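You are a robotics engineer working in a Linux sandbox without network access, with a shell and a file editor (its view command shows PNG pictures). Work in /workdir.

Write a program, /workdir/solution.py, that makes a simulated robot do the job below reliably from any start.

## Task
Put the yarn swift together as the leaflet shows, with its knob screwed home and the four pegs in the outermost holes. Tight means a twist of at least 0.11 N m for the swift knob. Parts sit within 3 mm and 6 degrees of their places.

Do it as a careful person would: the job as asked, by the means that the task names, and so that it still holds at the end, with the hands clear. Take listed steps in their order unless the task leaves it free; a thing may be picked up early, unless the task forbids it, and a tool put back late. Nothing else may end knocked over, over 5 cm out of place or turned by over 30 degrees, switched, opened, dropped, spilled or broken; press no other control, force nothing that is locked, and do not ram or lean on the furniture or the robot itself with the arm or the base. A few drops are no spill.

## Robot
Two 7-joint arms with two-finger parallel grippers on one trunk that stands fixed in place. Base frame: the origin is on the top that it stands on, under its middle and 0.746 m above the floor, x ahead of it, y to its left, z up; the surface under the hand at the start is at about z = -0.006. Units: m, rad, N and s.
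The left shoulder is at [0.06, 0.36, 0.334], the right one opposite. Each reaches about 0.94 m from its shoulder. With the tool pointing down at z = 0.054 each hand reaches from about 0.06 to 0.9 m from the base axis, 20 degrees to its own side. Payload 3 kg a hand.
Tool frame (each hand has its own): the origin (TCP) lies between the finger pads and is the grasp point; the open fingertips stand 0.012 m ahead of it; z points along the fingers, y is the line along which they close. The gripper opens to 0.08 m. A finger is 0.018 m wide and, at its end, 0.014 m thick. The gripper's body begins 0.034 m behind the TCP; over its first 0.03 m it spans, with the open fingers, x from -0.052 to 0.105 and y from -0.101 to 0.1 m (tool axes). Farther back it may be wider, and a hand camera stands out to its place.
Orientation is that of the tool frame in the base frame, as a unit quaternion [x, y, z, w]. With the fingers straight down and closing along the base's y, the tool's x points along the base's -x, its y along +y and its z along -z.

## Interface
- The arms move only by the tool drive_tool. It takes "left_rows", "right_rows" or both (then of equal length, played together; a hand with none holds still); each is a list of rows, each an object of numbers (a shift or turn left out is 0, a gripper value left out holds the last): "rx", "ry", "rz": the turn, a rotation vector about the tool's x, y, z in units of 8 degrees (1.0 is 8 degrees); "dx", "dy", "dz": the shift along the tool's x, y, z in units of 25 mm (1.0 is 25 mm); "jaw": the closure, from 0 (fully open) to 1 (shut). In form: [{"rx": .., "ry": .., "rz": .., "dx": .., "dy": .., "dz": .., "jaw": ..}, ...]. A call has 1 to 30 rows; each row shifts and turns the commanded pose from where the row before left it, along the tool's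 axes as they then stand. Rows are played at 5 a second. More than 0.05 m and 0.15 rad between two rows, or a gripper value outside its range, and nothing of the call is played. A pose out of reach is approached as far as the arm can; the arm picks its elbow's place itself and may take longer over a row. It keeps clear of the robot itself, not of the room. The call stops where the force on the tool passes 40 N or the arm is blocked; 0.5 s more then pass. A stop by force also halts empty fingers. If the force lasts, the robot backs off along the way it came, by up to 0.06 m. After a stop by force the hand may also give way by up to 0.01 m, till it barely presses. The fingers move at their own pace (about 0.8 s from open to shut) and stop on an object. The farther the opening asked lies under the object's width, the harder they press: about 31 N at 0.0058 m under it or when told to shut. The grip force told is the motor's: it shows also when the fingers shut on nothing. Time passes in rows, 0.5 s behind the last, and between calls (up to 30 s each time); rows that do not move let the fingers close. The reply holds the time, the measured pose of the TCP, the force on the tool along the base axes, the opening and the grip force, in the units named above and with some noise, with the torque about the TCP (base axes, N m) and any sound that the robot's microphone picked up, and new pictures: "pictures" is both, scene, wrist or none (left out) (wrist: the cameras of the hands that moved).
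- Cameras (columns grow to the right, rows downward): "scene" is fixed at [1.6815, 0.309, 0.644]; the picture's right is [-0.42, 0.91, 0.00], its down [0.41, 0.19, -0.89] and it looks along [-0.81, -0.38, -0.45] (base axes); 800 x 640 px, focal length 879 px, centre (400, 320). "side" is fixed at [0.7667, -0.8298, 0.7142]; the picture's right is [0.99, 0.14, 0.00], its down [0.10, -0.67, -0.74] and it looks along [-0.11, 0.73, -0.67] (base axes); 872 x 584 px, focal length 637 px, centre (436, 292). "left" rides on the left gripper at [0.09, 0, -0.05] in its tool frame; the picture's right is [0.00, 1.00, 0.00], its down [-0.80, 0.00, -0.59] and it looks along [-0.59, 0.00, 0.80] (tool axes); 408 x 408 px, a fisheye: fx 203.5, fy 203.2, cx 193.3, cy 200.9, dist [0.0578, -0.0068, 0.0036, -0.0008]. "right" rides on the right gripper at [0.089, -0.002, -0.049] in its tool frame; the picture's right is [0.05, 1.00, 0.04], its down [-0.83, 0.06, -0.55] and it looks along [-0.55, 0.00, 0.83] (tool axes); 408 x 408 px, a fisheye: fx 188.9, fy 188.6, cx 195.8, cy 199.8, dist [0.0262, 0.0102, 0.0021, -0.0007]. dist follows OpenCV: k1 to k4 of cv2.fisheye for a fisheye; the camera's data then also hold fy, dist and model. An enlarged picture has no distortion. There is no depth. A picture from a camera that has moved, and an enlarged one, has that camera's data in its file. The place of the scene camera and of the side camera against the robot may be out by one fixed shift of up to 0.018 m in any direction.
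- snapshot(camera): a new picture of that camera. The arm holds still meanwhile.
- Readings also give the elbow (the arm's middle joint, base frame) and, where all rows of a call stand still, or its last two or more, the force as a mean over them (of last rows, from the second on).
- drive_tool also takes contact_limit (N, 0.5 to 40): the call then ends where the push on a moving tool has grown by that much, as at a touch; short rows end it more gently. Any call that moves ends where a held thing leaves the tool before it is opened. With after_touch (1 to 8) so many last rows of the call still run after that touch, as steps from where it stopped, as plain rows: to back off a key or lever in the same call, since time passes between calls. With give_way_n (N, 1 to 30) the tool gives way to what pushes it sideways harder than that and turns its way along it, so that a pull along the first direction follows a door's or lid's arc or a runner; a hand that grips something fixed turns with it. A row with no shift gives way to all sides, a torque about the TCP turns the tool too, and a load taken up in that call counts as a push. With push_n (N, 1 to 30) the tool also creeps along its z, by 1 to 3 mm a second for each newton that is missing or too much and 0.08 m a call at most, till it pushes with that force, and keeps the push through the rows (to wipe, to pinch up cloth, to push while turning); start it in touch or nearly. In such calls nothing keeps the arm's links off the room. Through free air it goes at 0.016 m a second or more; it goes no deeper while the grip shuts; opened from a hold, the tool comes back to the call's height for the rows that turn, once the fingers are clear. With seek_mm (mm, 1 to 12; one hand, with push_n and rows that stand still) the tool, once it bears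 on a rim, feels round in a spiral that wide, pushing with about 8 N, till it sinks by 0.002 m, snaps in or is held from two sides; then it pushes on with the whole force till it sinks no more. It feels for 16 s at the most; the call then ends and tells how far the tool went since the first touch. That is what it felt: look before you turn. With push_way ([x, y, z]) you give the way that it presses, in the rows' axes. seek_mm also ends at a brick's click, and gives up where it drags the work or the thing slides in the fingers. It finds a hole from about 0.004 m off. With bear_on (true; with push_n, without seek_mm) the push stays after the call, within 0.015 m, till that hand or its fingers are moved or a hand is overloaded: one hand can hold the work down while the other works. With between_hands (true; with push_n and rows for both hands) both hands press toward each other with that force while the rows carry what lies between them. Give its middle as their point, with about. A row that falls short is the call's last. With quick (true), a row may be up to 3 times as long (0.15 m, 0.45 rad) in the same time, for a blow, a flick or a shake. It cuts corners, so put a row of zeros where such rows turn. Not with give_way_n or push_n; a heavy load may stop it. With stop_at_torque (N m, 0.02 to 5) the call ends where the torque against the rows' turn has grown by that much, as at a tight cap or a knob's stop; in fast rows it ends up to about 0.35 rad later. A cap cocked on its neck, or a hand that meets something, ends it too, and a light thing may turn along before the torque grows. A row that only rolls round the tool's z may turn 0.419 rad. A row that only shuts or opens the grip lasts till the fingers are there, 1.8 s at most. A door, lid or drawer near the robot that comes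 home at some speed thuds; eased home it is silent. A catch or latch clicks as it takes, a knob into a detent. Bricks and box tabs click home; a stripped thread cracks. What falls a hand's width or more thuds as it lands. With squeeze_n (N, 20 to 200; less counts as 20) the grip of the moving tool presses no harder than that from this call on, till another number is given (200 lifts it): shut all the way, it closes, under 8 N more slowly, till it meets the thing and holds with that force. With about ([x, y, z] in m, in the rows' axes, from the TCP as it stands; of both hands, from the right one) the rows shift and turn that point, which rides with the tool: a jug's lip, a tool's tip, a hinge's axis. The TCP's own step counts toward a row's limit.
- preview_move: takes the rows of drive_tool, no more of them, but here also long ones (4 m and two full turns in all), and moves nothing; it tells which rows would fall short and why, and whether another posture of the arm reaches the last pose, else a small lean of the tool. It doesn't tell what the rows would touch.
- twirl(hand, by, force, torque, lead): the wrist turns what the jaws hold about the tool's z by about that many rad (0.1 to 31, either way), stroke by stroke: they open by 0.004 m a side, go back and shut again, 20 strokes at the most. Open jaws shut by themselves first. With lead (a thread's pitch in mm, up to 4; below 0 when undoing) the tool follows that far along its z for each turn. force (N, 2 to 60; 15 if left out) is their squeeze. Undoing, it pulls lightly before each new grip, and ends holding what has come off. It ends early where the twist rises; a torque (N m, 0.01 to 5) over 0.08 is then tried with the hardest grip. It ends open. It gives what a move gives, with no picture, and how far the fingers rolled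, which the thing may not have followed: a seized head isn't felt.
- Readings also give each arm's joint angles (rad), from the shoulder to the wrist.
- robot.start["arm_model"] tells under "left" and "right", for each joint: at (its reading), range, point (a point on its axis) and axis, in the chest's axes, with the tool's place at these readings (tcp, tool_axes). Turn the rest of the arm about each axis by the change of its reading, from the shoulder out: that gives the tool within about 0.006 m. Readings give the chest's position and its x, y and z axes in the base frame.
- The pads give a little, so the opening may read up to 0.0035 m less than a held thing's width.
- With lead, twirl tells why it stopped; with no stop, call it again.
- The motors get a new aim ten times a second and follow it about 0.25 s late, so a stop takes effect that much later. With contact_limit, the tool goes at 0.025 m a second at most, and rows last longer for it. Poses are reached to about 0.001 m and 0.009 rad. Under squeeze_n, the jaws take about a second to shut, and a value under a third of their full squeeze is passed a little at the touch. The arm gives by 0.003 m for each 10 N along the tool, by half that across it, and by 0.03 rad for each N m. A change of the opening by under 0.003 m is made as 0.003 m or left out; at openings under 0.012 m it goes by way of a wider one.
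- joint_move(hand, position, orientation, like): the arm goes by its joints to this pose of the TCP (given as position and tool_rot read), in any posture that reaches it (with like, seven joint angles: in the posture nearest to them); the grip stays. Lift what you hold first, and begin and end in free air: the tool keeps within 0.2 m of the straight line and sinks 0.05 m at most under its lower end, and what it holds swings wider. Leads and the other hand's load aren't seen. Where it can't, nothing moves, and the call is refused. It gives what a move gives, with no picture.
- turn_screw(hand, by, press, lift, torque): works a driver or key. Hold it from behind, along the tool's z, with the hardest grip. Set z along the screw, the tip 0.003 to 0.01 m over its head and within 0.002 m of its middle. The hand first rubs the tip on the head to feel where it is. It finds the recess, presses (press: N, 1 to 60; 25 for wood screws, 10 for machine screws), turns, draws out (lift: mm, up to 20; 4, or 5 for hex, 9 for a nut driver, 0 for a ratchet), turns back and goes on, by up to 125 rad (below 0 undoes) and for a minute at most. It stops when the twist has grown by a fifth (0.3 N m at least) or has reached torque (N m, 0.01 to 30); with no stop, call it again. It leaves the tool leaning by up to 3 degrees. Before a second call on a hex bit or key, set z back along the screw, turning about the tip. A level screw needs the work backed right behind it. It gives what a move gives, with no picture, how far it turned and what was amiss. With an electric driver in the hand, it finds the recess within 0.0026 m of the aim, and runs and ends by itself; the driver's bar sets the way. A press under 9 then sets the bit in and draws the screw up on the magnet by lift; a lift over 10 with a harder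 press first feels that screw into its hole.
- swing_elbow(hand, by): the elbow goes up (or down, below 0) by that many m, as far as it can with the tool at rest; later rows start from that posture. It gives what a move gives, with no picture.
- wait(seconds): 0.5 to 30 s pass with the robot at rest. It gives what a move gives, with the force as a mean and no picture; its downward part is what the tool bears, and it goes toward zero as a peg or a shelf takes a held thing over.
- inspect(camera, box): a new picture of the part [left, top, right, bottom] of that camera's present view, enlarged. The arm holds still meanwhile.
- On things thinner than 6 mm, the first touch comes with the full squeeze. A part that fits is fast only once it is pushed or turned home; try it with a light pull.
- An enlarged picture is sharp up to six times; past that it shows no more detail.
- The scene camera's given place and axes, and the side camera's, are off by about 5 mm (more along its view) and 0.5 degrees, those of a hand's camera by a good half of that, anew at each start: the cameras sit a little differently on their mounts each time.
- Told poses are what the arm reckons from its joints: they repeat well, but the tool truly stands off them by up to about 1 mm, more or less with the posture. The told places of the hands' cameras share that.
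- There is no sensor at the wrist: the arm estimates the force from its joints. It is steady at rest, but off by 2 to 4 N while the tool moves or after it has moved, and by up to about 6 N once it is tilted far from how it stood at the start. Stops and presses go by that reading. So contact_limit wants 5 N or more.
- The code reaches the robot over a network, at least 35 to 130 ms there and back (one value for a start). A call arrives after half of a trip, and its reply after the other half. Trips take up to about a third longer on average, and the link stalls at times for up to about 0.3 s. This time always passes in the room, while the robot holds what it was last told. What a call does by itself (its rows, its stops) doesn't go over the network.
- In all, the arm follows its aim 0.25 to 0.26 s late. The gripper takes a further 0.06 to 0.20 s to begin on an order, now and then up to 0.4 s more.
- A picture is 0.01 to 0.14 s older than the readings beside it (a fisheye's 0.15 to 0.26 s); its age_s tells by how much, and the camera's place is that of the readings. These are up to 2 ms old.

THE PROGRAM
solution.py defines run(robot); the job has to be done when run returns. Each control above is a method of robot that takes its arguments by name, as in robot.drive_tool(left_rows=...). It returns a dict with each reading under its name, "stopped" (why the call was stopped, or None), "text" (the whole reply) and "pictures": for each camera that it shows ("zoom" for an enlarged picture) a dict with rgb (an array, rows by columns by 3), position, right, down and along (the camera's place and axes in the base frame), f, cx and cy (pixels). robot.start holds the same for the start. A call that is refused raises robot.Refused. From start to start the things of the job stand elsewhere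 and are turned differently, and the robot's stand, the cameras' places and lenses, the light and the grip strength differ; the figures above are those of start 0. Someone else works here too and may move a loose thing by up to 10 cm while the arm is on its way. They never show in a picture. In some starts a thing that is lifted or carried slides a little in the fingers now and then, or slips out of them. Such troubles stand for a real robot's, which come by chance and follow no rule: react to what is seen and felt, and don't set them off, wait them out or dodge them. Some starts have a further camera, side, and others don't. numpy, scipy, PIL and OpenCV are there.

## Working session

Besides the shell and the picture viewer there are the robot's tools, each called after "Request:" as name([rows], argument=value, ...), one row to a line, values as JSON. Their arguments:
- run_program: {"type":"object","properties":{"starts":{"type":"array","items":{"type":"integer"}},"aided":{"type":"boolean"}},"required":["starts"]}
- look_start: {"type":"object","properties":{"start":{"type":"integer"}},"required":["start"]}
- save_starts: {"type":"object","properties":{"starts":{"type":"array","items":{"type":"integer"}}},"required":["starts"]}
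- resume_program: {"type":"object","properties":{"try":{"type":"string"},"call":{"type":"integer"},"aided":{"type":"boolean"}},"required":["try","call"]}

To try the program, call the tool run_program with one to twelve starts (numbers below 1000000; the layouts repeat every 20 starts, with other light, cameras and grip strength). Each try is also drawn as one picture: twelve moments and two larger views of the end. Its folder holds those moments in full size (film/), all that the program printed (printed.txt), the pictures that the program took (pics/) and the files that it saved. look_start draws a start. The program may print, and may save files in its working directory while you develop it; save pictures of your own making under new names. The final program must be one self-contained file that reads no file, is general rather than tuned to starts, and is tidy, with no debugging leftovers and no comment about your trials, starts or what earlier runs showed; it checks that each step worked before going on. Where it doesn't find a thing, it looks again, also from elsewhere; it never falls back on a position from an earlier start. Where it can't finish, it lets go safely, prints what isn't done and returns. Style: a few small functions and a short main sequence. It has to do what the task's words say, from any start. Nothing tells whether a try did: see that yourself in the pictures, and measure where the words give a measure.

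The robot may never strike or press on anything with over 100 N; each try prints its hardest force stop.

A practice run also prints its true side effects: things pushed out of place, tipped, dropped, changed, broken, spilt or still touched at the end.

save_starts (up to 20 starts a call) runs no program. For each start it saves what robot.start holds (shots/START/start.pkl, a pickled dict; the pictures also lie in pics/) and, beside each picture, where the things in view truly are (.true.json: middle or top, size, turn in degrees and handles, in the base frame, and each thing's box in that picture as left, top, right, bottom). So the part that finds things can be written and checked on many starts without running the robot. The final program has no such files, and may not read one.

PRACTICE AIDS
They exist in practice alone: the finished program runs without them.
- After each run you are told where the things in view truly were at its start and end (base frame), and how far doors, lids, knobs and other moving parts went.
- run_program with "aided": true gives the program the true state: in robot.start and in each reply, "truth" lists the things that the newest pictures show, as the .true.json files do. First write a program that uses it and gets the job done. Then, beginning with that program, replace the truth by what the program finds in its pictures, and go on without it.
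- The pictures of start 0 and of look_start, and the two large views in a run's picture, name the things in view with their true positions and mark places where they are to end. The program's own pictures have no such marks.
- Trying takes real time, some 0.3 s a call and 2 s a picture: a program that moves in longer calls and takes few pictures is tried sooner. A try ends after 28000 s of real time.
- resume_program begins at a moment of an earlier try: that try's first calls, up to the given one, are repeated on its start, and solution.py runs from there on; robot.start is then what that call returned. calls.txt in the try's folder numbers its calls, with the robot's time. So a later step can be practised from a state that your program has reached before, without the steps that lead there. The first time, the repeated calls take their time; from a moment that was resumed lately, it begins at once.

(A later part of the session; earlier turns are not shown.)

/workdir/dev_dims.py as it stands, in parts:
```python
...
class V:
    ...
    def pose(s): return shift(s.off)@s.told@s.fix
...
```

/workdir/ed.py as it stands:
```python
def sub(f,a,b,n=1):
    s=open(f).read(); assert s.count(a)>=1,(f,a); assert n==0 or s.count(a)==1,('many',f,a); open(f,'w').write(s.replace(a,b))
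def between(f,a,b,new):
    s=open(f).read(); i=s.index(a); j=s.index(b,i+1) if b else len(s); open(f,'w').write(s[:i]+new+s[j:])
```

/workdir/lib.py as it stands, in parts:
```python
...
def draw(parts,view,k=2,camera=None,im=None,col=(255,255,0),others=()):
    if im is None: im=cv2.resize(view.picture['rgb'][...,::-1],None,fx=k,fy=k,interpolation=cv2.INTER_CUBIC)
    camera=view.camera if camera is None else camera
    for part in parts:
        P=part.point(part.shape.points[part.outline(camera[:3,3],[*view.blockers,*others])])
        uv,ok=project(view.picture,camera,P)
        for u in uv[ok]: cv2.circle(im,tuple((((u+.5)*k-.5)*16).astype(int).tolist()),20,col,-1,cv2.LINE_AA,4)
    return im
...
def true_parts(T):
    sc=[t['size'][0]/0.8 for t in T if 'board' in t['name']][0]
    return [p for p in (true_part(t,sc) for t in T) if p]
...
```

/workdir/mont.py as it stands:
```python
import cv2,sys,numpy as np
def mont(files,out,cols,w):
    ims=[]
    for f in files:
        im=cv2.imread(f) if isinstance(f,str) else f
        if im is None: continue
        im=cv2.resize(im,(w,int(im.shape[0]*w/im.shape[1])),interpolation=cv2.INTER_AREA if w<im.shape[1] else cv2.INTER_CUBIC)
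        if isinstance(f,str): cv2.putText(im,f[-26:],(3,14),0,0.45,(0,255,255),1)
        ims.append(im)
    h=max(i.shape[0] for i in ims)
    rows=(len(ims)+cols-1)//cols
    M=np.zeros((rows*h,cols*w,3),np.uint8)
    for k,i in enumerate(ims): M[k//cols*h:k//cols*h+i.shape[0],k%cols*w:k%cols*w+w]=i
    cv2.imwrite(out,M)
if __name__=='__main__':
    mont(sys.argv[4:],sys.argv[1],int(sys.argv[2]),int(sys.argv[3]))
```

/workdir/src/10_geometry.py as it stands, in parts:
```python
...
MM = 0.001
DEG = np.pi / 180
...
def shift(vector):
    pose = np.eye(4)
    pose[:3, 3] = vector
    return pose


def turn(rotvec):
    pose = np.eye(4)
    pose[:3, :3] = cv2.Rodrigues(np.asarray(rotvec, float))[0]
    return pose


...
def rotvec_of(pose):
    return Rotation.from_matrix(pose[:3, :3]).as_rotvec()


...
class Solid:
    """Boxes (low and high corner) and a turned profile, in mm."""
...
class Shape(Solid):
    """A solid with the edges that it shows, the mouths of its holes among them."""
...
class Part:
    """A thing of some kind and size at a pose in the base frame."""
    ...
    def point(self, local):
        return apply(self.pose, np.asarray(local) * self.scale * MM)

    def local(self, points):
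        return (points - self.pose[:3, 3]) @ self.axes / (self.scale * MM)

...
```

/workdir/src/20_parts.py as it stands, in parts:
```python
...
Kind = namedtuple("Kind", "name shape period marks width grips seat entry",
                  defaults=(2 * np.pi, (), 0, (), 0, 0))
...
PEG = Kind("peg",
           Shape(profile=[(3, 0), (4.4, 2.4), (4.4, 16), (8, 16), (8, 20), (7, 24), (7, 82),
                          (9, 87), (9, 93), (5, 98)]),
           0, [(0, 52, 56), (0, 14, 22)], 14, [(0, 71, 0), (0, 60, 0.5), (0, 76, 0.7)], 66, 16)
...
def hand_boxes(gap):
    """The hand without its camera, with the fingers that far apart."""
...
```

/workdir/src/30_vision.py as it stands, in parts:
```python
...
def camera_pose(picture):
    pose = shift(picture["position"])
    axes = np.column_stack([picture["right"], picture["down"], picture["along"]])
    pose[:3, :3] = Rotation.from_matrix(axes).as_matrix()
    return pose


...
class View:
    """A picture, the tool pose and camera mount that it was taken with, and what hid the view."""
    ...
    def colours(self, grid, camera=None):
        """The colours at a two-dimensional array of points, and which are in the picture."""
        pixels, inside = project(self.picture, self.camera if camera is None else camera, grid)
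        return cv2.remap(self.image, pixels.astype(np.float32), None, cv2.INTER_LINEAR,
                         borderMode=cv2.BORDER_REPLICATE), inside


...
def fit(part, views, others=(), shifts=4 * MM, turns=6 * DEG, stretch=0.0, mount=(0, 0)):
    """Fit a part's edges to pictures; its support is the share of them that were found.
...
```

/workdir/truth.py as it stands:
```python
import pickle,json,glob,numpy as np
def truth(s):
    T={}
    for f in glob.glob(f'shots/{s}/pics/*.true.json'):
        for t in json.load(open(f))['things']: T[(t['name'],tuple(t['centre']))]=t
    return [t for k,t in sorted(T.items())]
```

View /workdir/v/a.png

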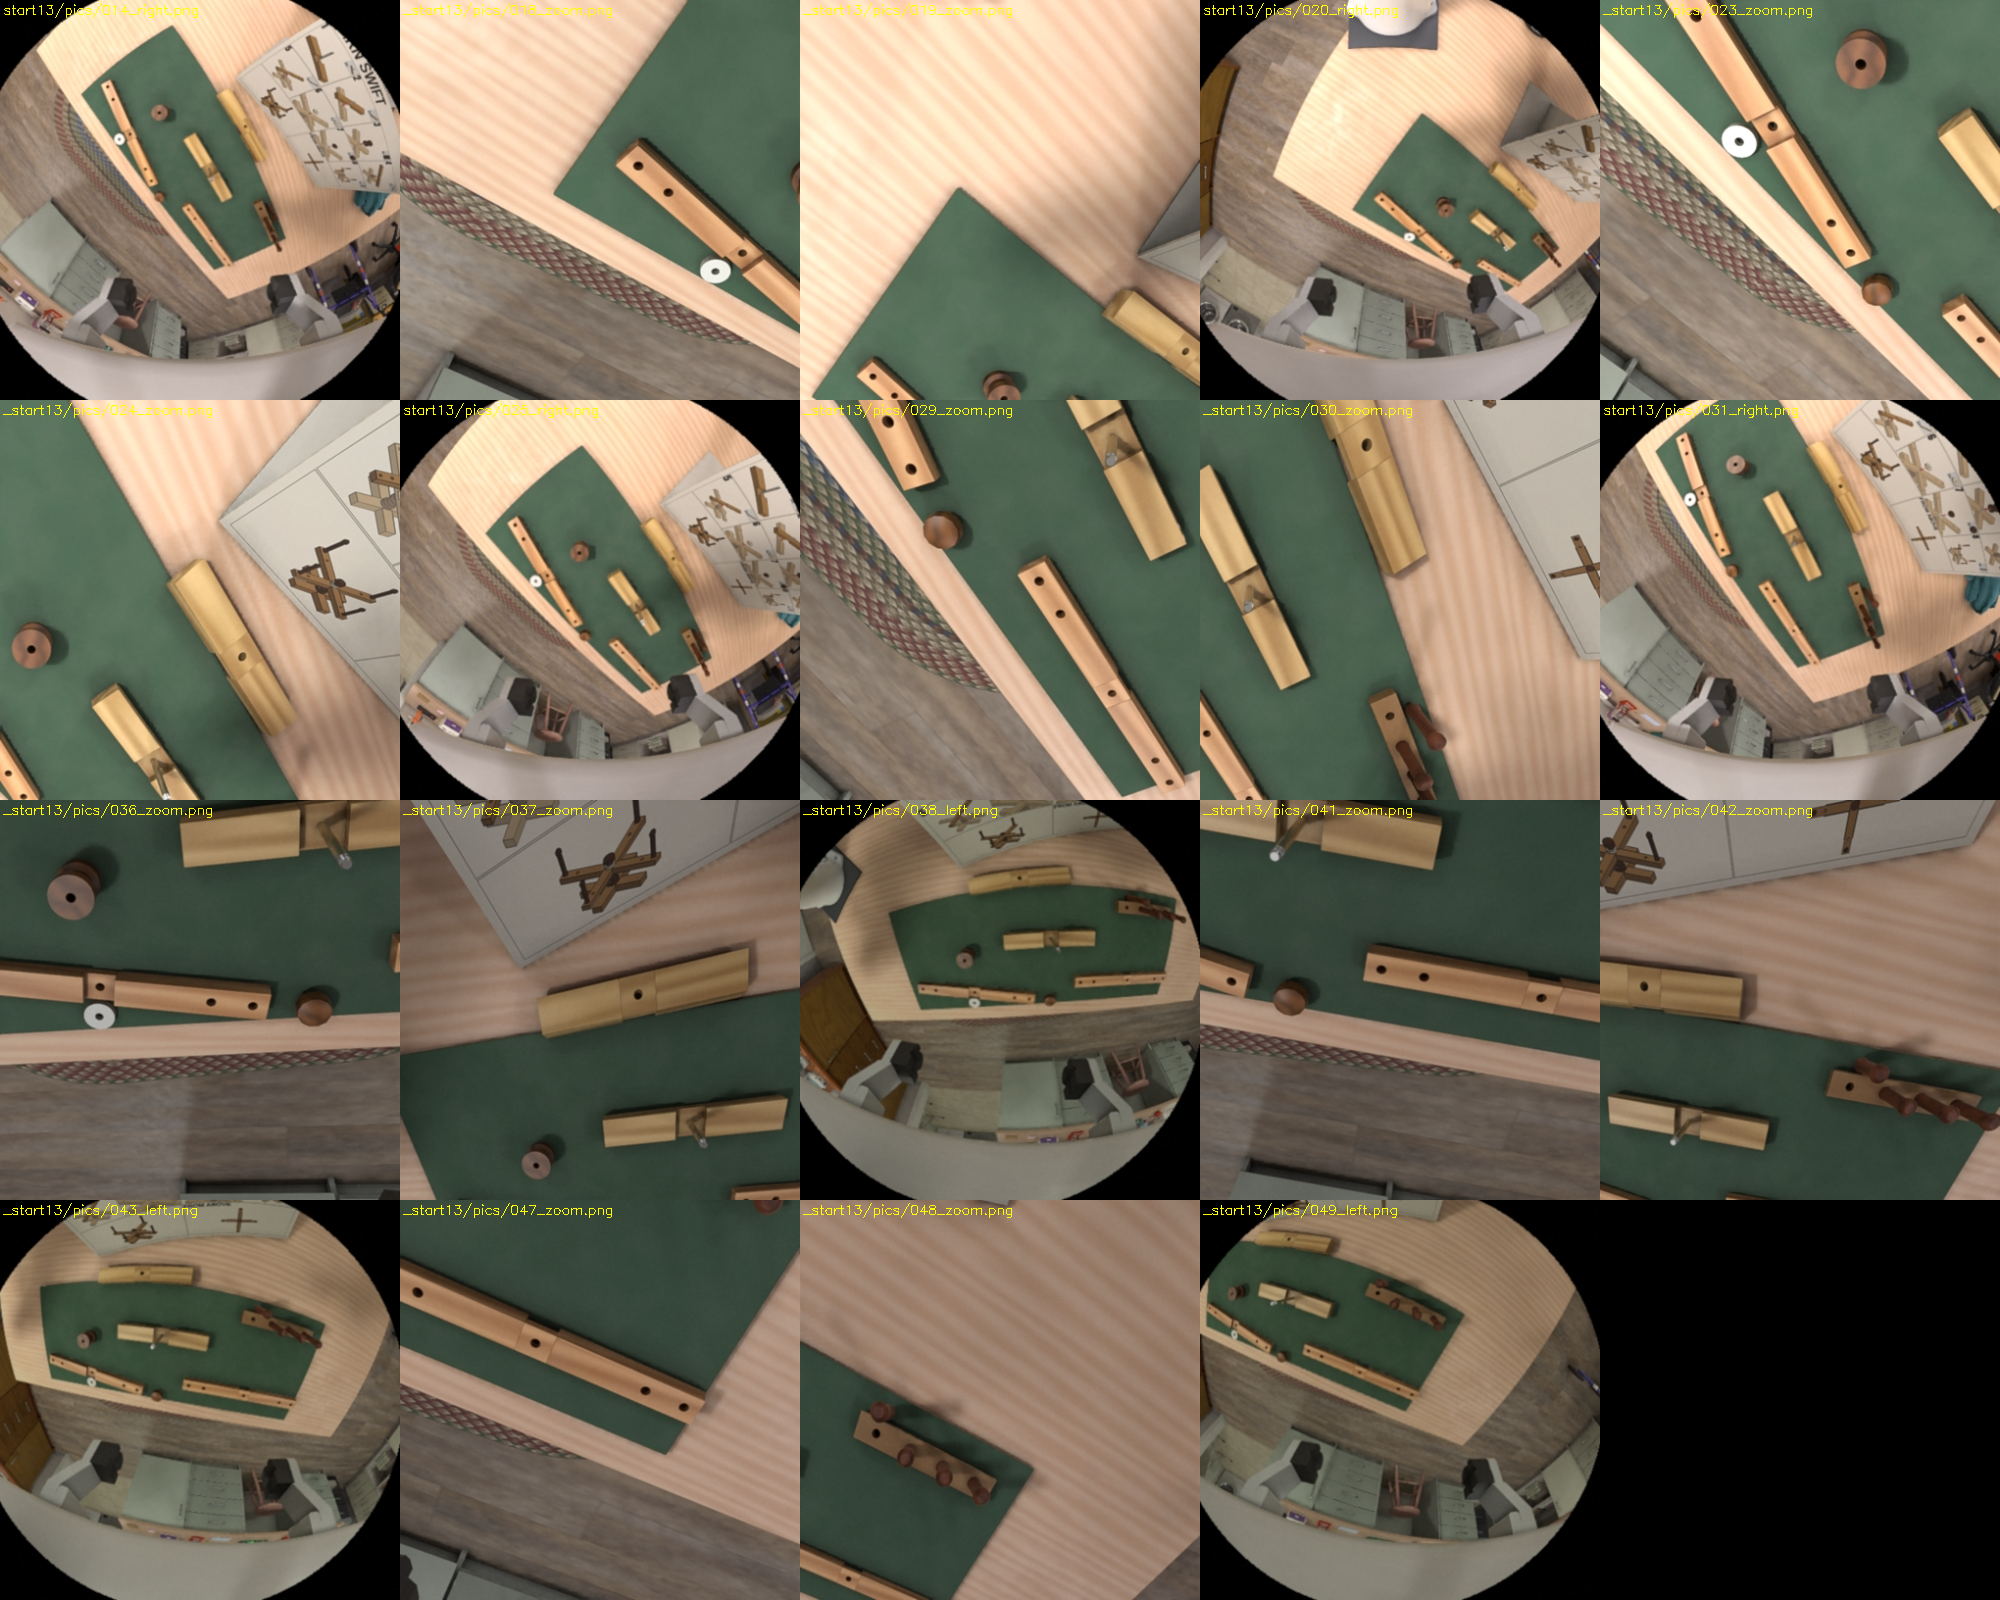

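```bash
cd /workdir && python3 - <<'E'
from ed import *
between('src/20_parts.py','BOARD = Kind','\n\n# ---','''RACK = Kind("peg rack", Shape([((-89.5, -15, 0), (89.5, 15, 18))]), np.pi)
BOARD = Kind("board", Shape([((-400, -160, -8), (400, 160, 0))]))
LEAFLET = Kind("leaflet", Shape([((-210, 0, 0), (210, 3, 297))]))
LEAFLET_LEAN = 28 * DEG
''')
E
cat >> lib.py <<'E'
def load_survey(s):
    d=pickle.load(open(sorted(glob.glob(f'runs/01[01]_start{s}/survey.pkl'))[-1],'rb'))
    mk=lambda p,t,m,side: View(p,t,m,[Part(Kind('hand',Solid(hand_boxes(0.08))),t)])
    return [mk(*v) for v in d['views']],[mk(*v) for v in d['whole']],d['board'],d['start']
E
cat > t7.py <<'E'
from lib import *
ims=[]
for s in list(range(20))+[41]:
    V,W,B,st=load_survey(s); T={t['name']:t for t in st['truth']}; b=T['green project board']
    t=time.time()
    f=max((fit(Part(BOARD,B,sc),W,shifts=6*MM,turns=np.array([.2,.2,1.5])*DEG,stretch=0.02) for sc in (0.92,0.96,1.0)),key=lambda f:f.support)
    f2=fit(f.part,V,shifts=2*MM,turns=np.array([.1,.1,.5])*DEG,stretch=0.005)
    z=T['spindle foot']['foot_top_z'][0]
    print(s,'rough',((B[:2,3]-b['centre'][:2])/MM).round(),'fit',round(f.support,2),round(f2.support,2),((f2.part.pose[:3,3]-[*b['centre'][:2],z])/MM).round(1),round(f2.part.scale-b['size'][0]/.8,4),round(time.time()-t,1),end=' | ')
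    bd=f2.part
    pegs=[p for p in true_parts(st['truth']) if p.kind is PEG]
    r=fit(Part(RACK,bd.pose@shift(np.array([267.5,115,0])*MM*bd.scale),bd.scale),V,pegs,stretch=0.03)
    print('rack',round(r.support,2),bd.local(r.part.pose[:3,3]).round(1),round(r.part.scale/bd.scale,3),end=' | ')
    if 'yarn swift leaflet' in T:
        l=T['yarn swift leaflet']; F=shift([*l['centre'][:2],l['foot_top_z'][0]])@turn(l['yaw']*DEG*Z)
        L=fit(Part(LEAFLET,F@shift([0,-0.096,0])@turn(-LEAFLET_LEAN*X)),W,shifts=10*MM,turns=3*DEG)
        D=inv(F)@L.part.pose
        print('leaf',round(L.support,2),(D[:3,3]/MM).round(),(rotvec_of(D)/DEG).round(1),end='')
        if s in (0,3): ims+=[draw([L.part,bd,r.part],v) for v in (W[0],W[3],V[-1])]
    print()
mont(ims,'v/a.png',3,660)
E
python3 t7.py
```

```text
0 rough [-4. -6.] fit 0.92 0.9 [ 0.2 -1.2 -3.8] 0.0044 0.2 | rack 0.83 [266.9 115.5   0.3] 1.03 | leaf 0.85 [  4. -96.   0.] [-30.3   1.5   0.4]
1 rough [-1. -4.] fit 0.9 0.89 [-0.6 -0.1 -1.4] 0.0007 0.1 | rack 0.88 [267.  115.2   0.1] 1.03 | leaf 0.91 [ -2. -96.   2.] [-29.    0.3  -0.3]
2 rough [-2. -3.] fit 0.91 0.81 [-0.8  0.5 -1.5] 0.0027 0.2 | rack 0.76 [266.6 113.   -0.1] 1.023 | leaf 0.96 [ -3. -96.   5.] [-29.7   0.5  -0.2]
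3 rough [-6. -4.] fit 0.92 0.78 [-1.6 -0.6 -1.8] 0.0006 0.3 | rack 0.64 [266.8 116.1   0.1] 1.03 | leaf 0.96 [ -2. -96.   4.] [-29.5   0.4   0.2]
4 rough [-2. -1.] fit 0.93 0.81 [-0.1 -0.2 -1. ] -0.0014 0.2 | rack 0.76 [268.  114.    0.2] 1.019 | leaf 0.89 [  1. -97.   4.] [-29.9   0.    0.1]
5 rough [-2. -1.] fit 0.92 0.88 [-1.8  1.2  1.3] -0.0016 0.2 | rack 0.82 [267.5 114.    2.6] 1.023 | leaf 0.91 [ -1. -96.   5.] [-29.9   0.1  -0.1]
6 rough [-2. -2.] fit 0.81 0.71 [-0.6  0.7 -0.7] -0.0006 0.1 | rack 0.87 [266.9 114.4   0.4] 1.029 | leaf 0.85 [  0. -95.   2.] [-28.7   0.    0.7]
7 rough [-5. -5.] fit 0.79 0.67 [-2.5  0.5 -6.4] 0.0024 0.3 | rack 0.63 [268.6 115.8  -1.3] 1.023 | leaf 0.82 [ -3. -96.   3.] [-29.8   0.5  -0.4]
8 rough [-2. -1.] fit 0.8 0.76 [ 0.2 -0.2 -0.5] 0.0002 0.3 | rack 0.8 [267.2 114.3   1.7] 1.024 | leaf 0.82 [  0. -96.   3.] [-29.5  -0.3   0.3]
9 rough [-2. -6.] fit 0.76 0.7 [ 0.2 -0.9 -4.2] 0.003 0.2 | rack 0.73 [266.2 115.7   1. ] 1.037 | leaf 0.77 [ -2. -98.   4.] [-30.1   0.6  -0.6]
10 rough [-3. -7.] fit 0.84 0.73 [ 0.9 -3.3 -8.2] 0.0155 0.2 | rack 0.67 [272.1 115.5  -3.4] 1.051 | leaf 0.79 [ -1. -97.   2.] [-29.2   0.    0.1]
11 rough [-3. -4.] fit 0.94 0.86 [-0.4 -0.2 -3.4] 0.0018 0.2 | rack 0.78 [264.3 113.6   0. ] 1.002 | leaf 0.96 [ -1. -95.   2.] [-29.3   0.2   0.2]
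12 rough [-6. -7.] fit 0.9 0.86 [-0.1 -1.2 -3.2] 0.0036 0.2 | rack 0.86 [267.  115.8   0.4] 1.033 | leaf 0.91 [ -2. -97.   6.] [-30.2   0.5  -0.1]
13 rough [ 0. -3.] fit 0.87 0.81 [-0.2  0.8 -1.2] -0.0018 0.2 | rack 0.85 [267.7 114.5   0.6] 1.028 | 
14 rough [-2.  1.] fit 0.92 0.89 [-1.9  0.6  1.8] -0.0034 0.2 | rack 0.58 [268.3 113.6  -0.9] 1.026 | leaf 0.97 [  0. -96.   4.] [-29.8   0.1   0. ]
15 rough [ 1. -1.] fit 0.91 0.84 [-0.5 -0.3 -1.5] 0.0003 0.2 | rack 0.7 [267.  114.7  -1.2] 1.034 | leaf 0.88 [ -1. -96.   4.] [-29.5   0.   -0. ]
16 rough [-4. -6.] fit 0.91 0.73 [-1.  -0.3 -2. ] 0.0024 0.2 | rack 0.69 [266.5 114.8   1.2] 1.025 | leaf 0.96 [ -2. -97.   6.] [-29.9   0.5   0.4]
17 rough [ 3. -0.] fit 0.9 0.76 [-0.8 -0.  -0.2] -0.0023 0.2 | rack 0.69 [269.7 115.8  -3. ] 1.025 | leaf 0.8 [ -1. -95.   1.] [-28.   -0.4  -0.1]
18 rough [ 2. -4.] fit 0.91 0.89 [-0.3 -1.5 -2.5] -0.0023 0.1 | rack 0.6 [267.3 117.2   2.5] 1.027 | 
19 rough [ 1. -4.] fit 0.86 0.85 [-0.2 -0.9 -1.6] 0.0033 0.1 | rack 0.88 [266.1 116.2   3.9] 1.015 | leaf 0.85 [ -0. -96.   0.] [-29.    0.    0.1]
41 rough [-5. -4.] fit 0.89 0.74 [-1.6  0.4 -2.3] 0.0013 0.1 | rack 0.79 [266.5 113.1   0.7] 1.031 | leaf 0.8 [ -3. -95.   2.] [-29.6   1.   -0.1]
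```

View /workdir/v/a.png

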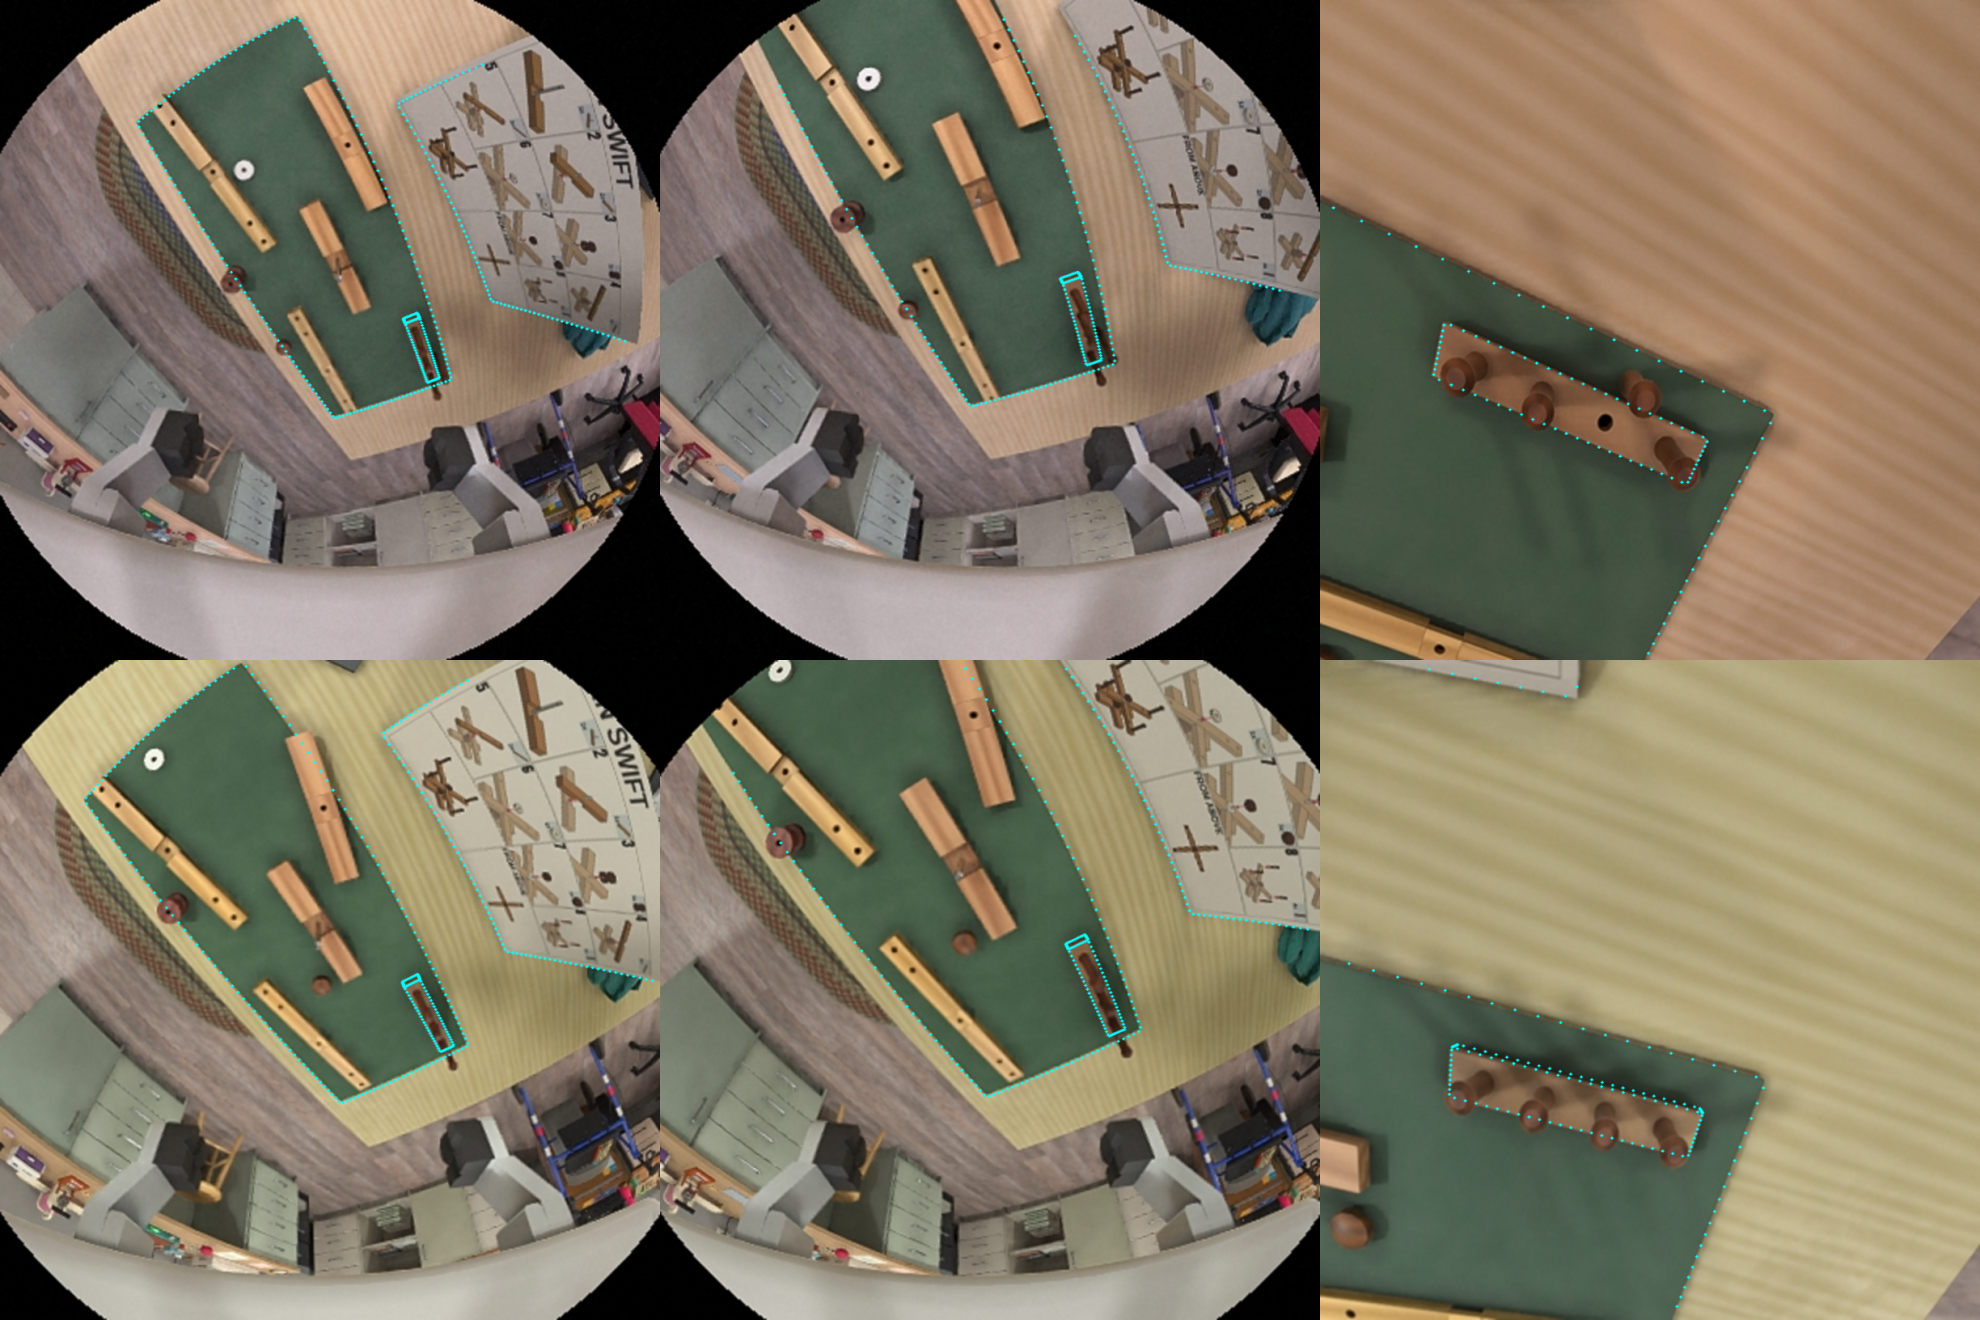

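```bash
cd /workdir && sed -i 's/(-89.5, -15, 0), (89.5, 15, 18)/(-92.5, -15, 0), (92.5, 15, 18)/; s/LEAFLET_LEAN = 28/LEAFLET_LEAN = 30/' src/20_parts.py && cat > t8.py <<'E'
from lib import *
ims=[]
for s in [2,3,4,7,9,10,11,12,15,16,17,19]:
    V,W,B,st=load_survey(s); T={t['name']:t for t in st['truth']}
    l=T['yarn swift leaflet']; F=shift([*l['centre'][:2],l['foot_top_z'][0]])@turn(l['yaw']*DEG*Z)
    p=st['pictures']['scene']; v=View(p,camera_pose(p),np.eye(4))
    L=max((fit(Part(LEAFLET,F@shift([0,-0.096,0.004])@turn(-LEAFLET_LEAN*X)),[v],shifts=10*MM,turns=1*DEG) for _ in range(8)),key=lambda f:f.support)
    z,x=np.mgrid[310:-10:-1.,-220:220]
    c=v.colours(L.part.point(np.stack([x,0*x,z],-1)))[0]; ims.append(c[...,::-1].astype(np.uint8))
    g=np.median(c.sum(-1)[:,30:-30],axis=1); d=g-ndimage.median_filter(g,15)
    print(s,[int(z[i,0]) for i in range(1,len(d)-1) if d[i]<-12 and d[i]<d[i-1] and d[i]<=d[i+1]])
mont(ims,'v/a.png',4,480)
E
python3 t8.py
```

```text
2 [266, 254, 219, 102, 94, 7, -3]
3 [181, 93, 7, -2]
4 [302, 289, 281, 279, 266, 206, 180, 168, 44, 7, -3]
7 [294, 272, 234, 184, 105, 41, 8, -2]
9 [266, 253, 180, 95, 44, 7, -3]
10 [302, 266, 202, 180, 167, 7, -3]
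11 [267, 212, 181, 118, 95, 7, -3]
12 [255, 205, 180, 98, 96, 85, 7, -3]
15 [204, 181, 167, 7, -4]
16 [287, 284, 267, 255, 253, 180, 167, 116, 100, 94, 7]
17 [289, 281, 253, 178, 119, -1]
19 [302, 270, 183, 170, 104, 95, 7, -2]
```

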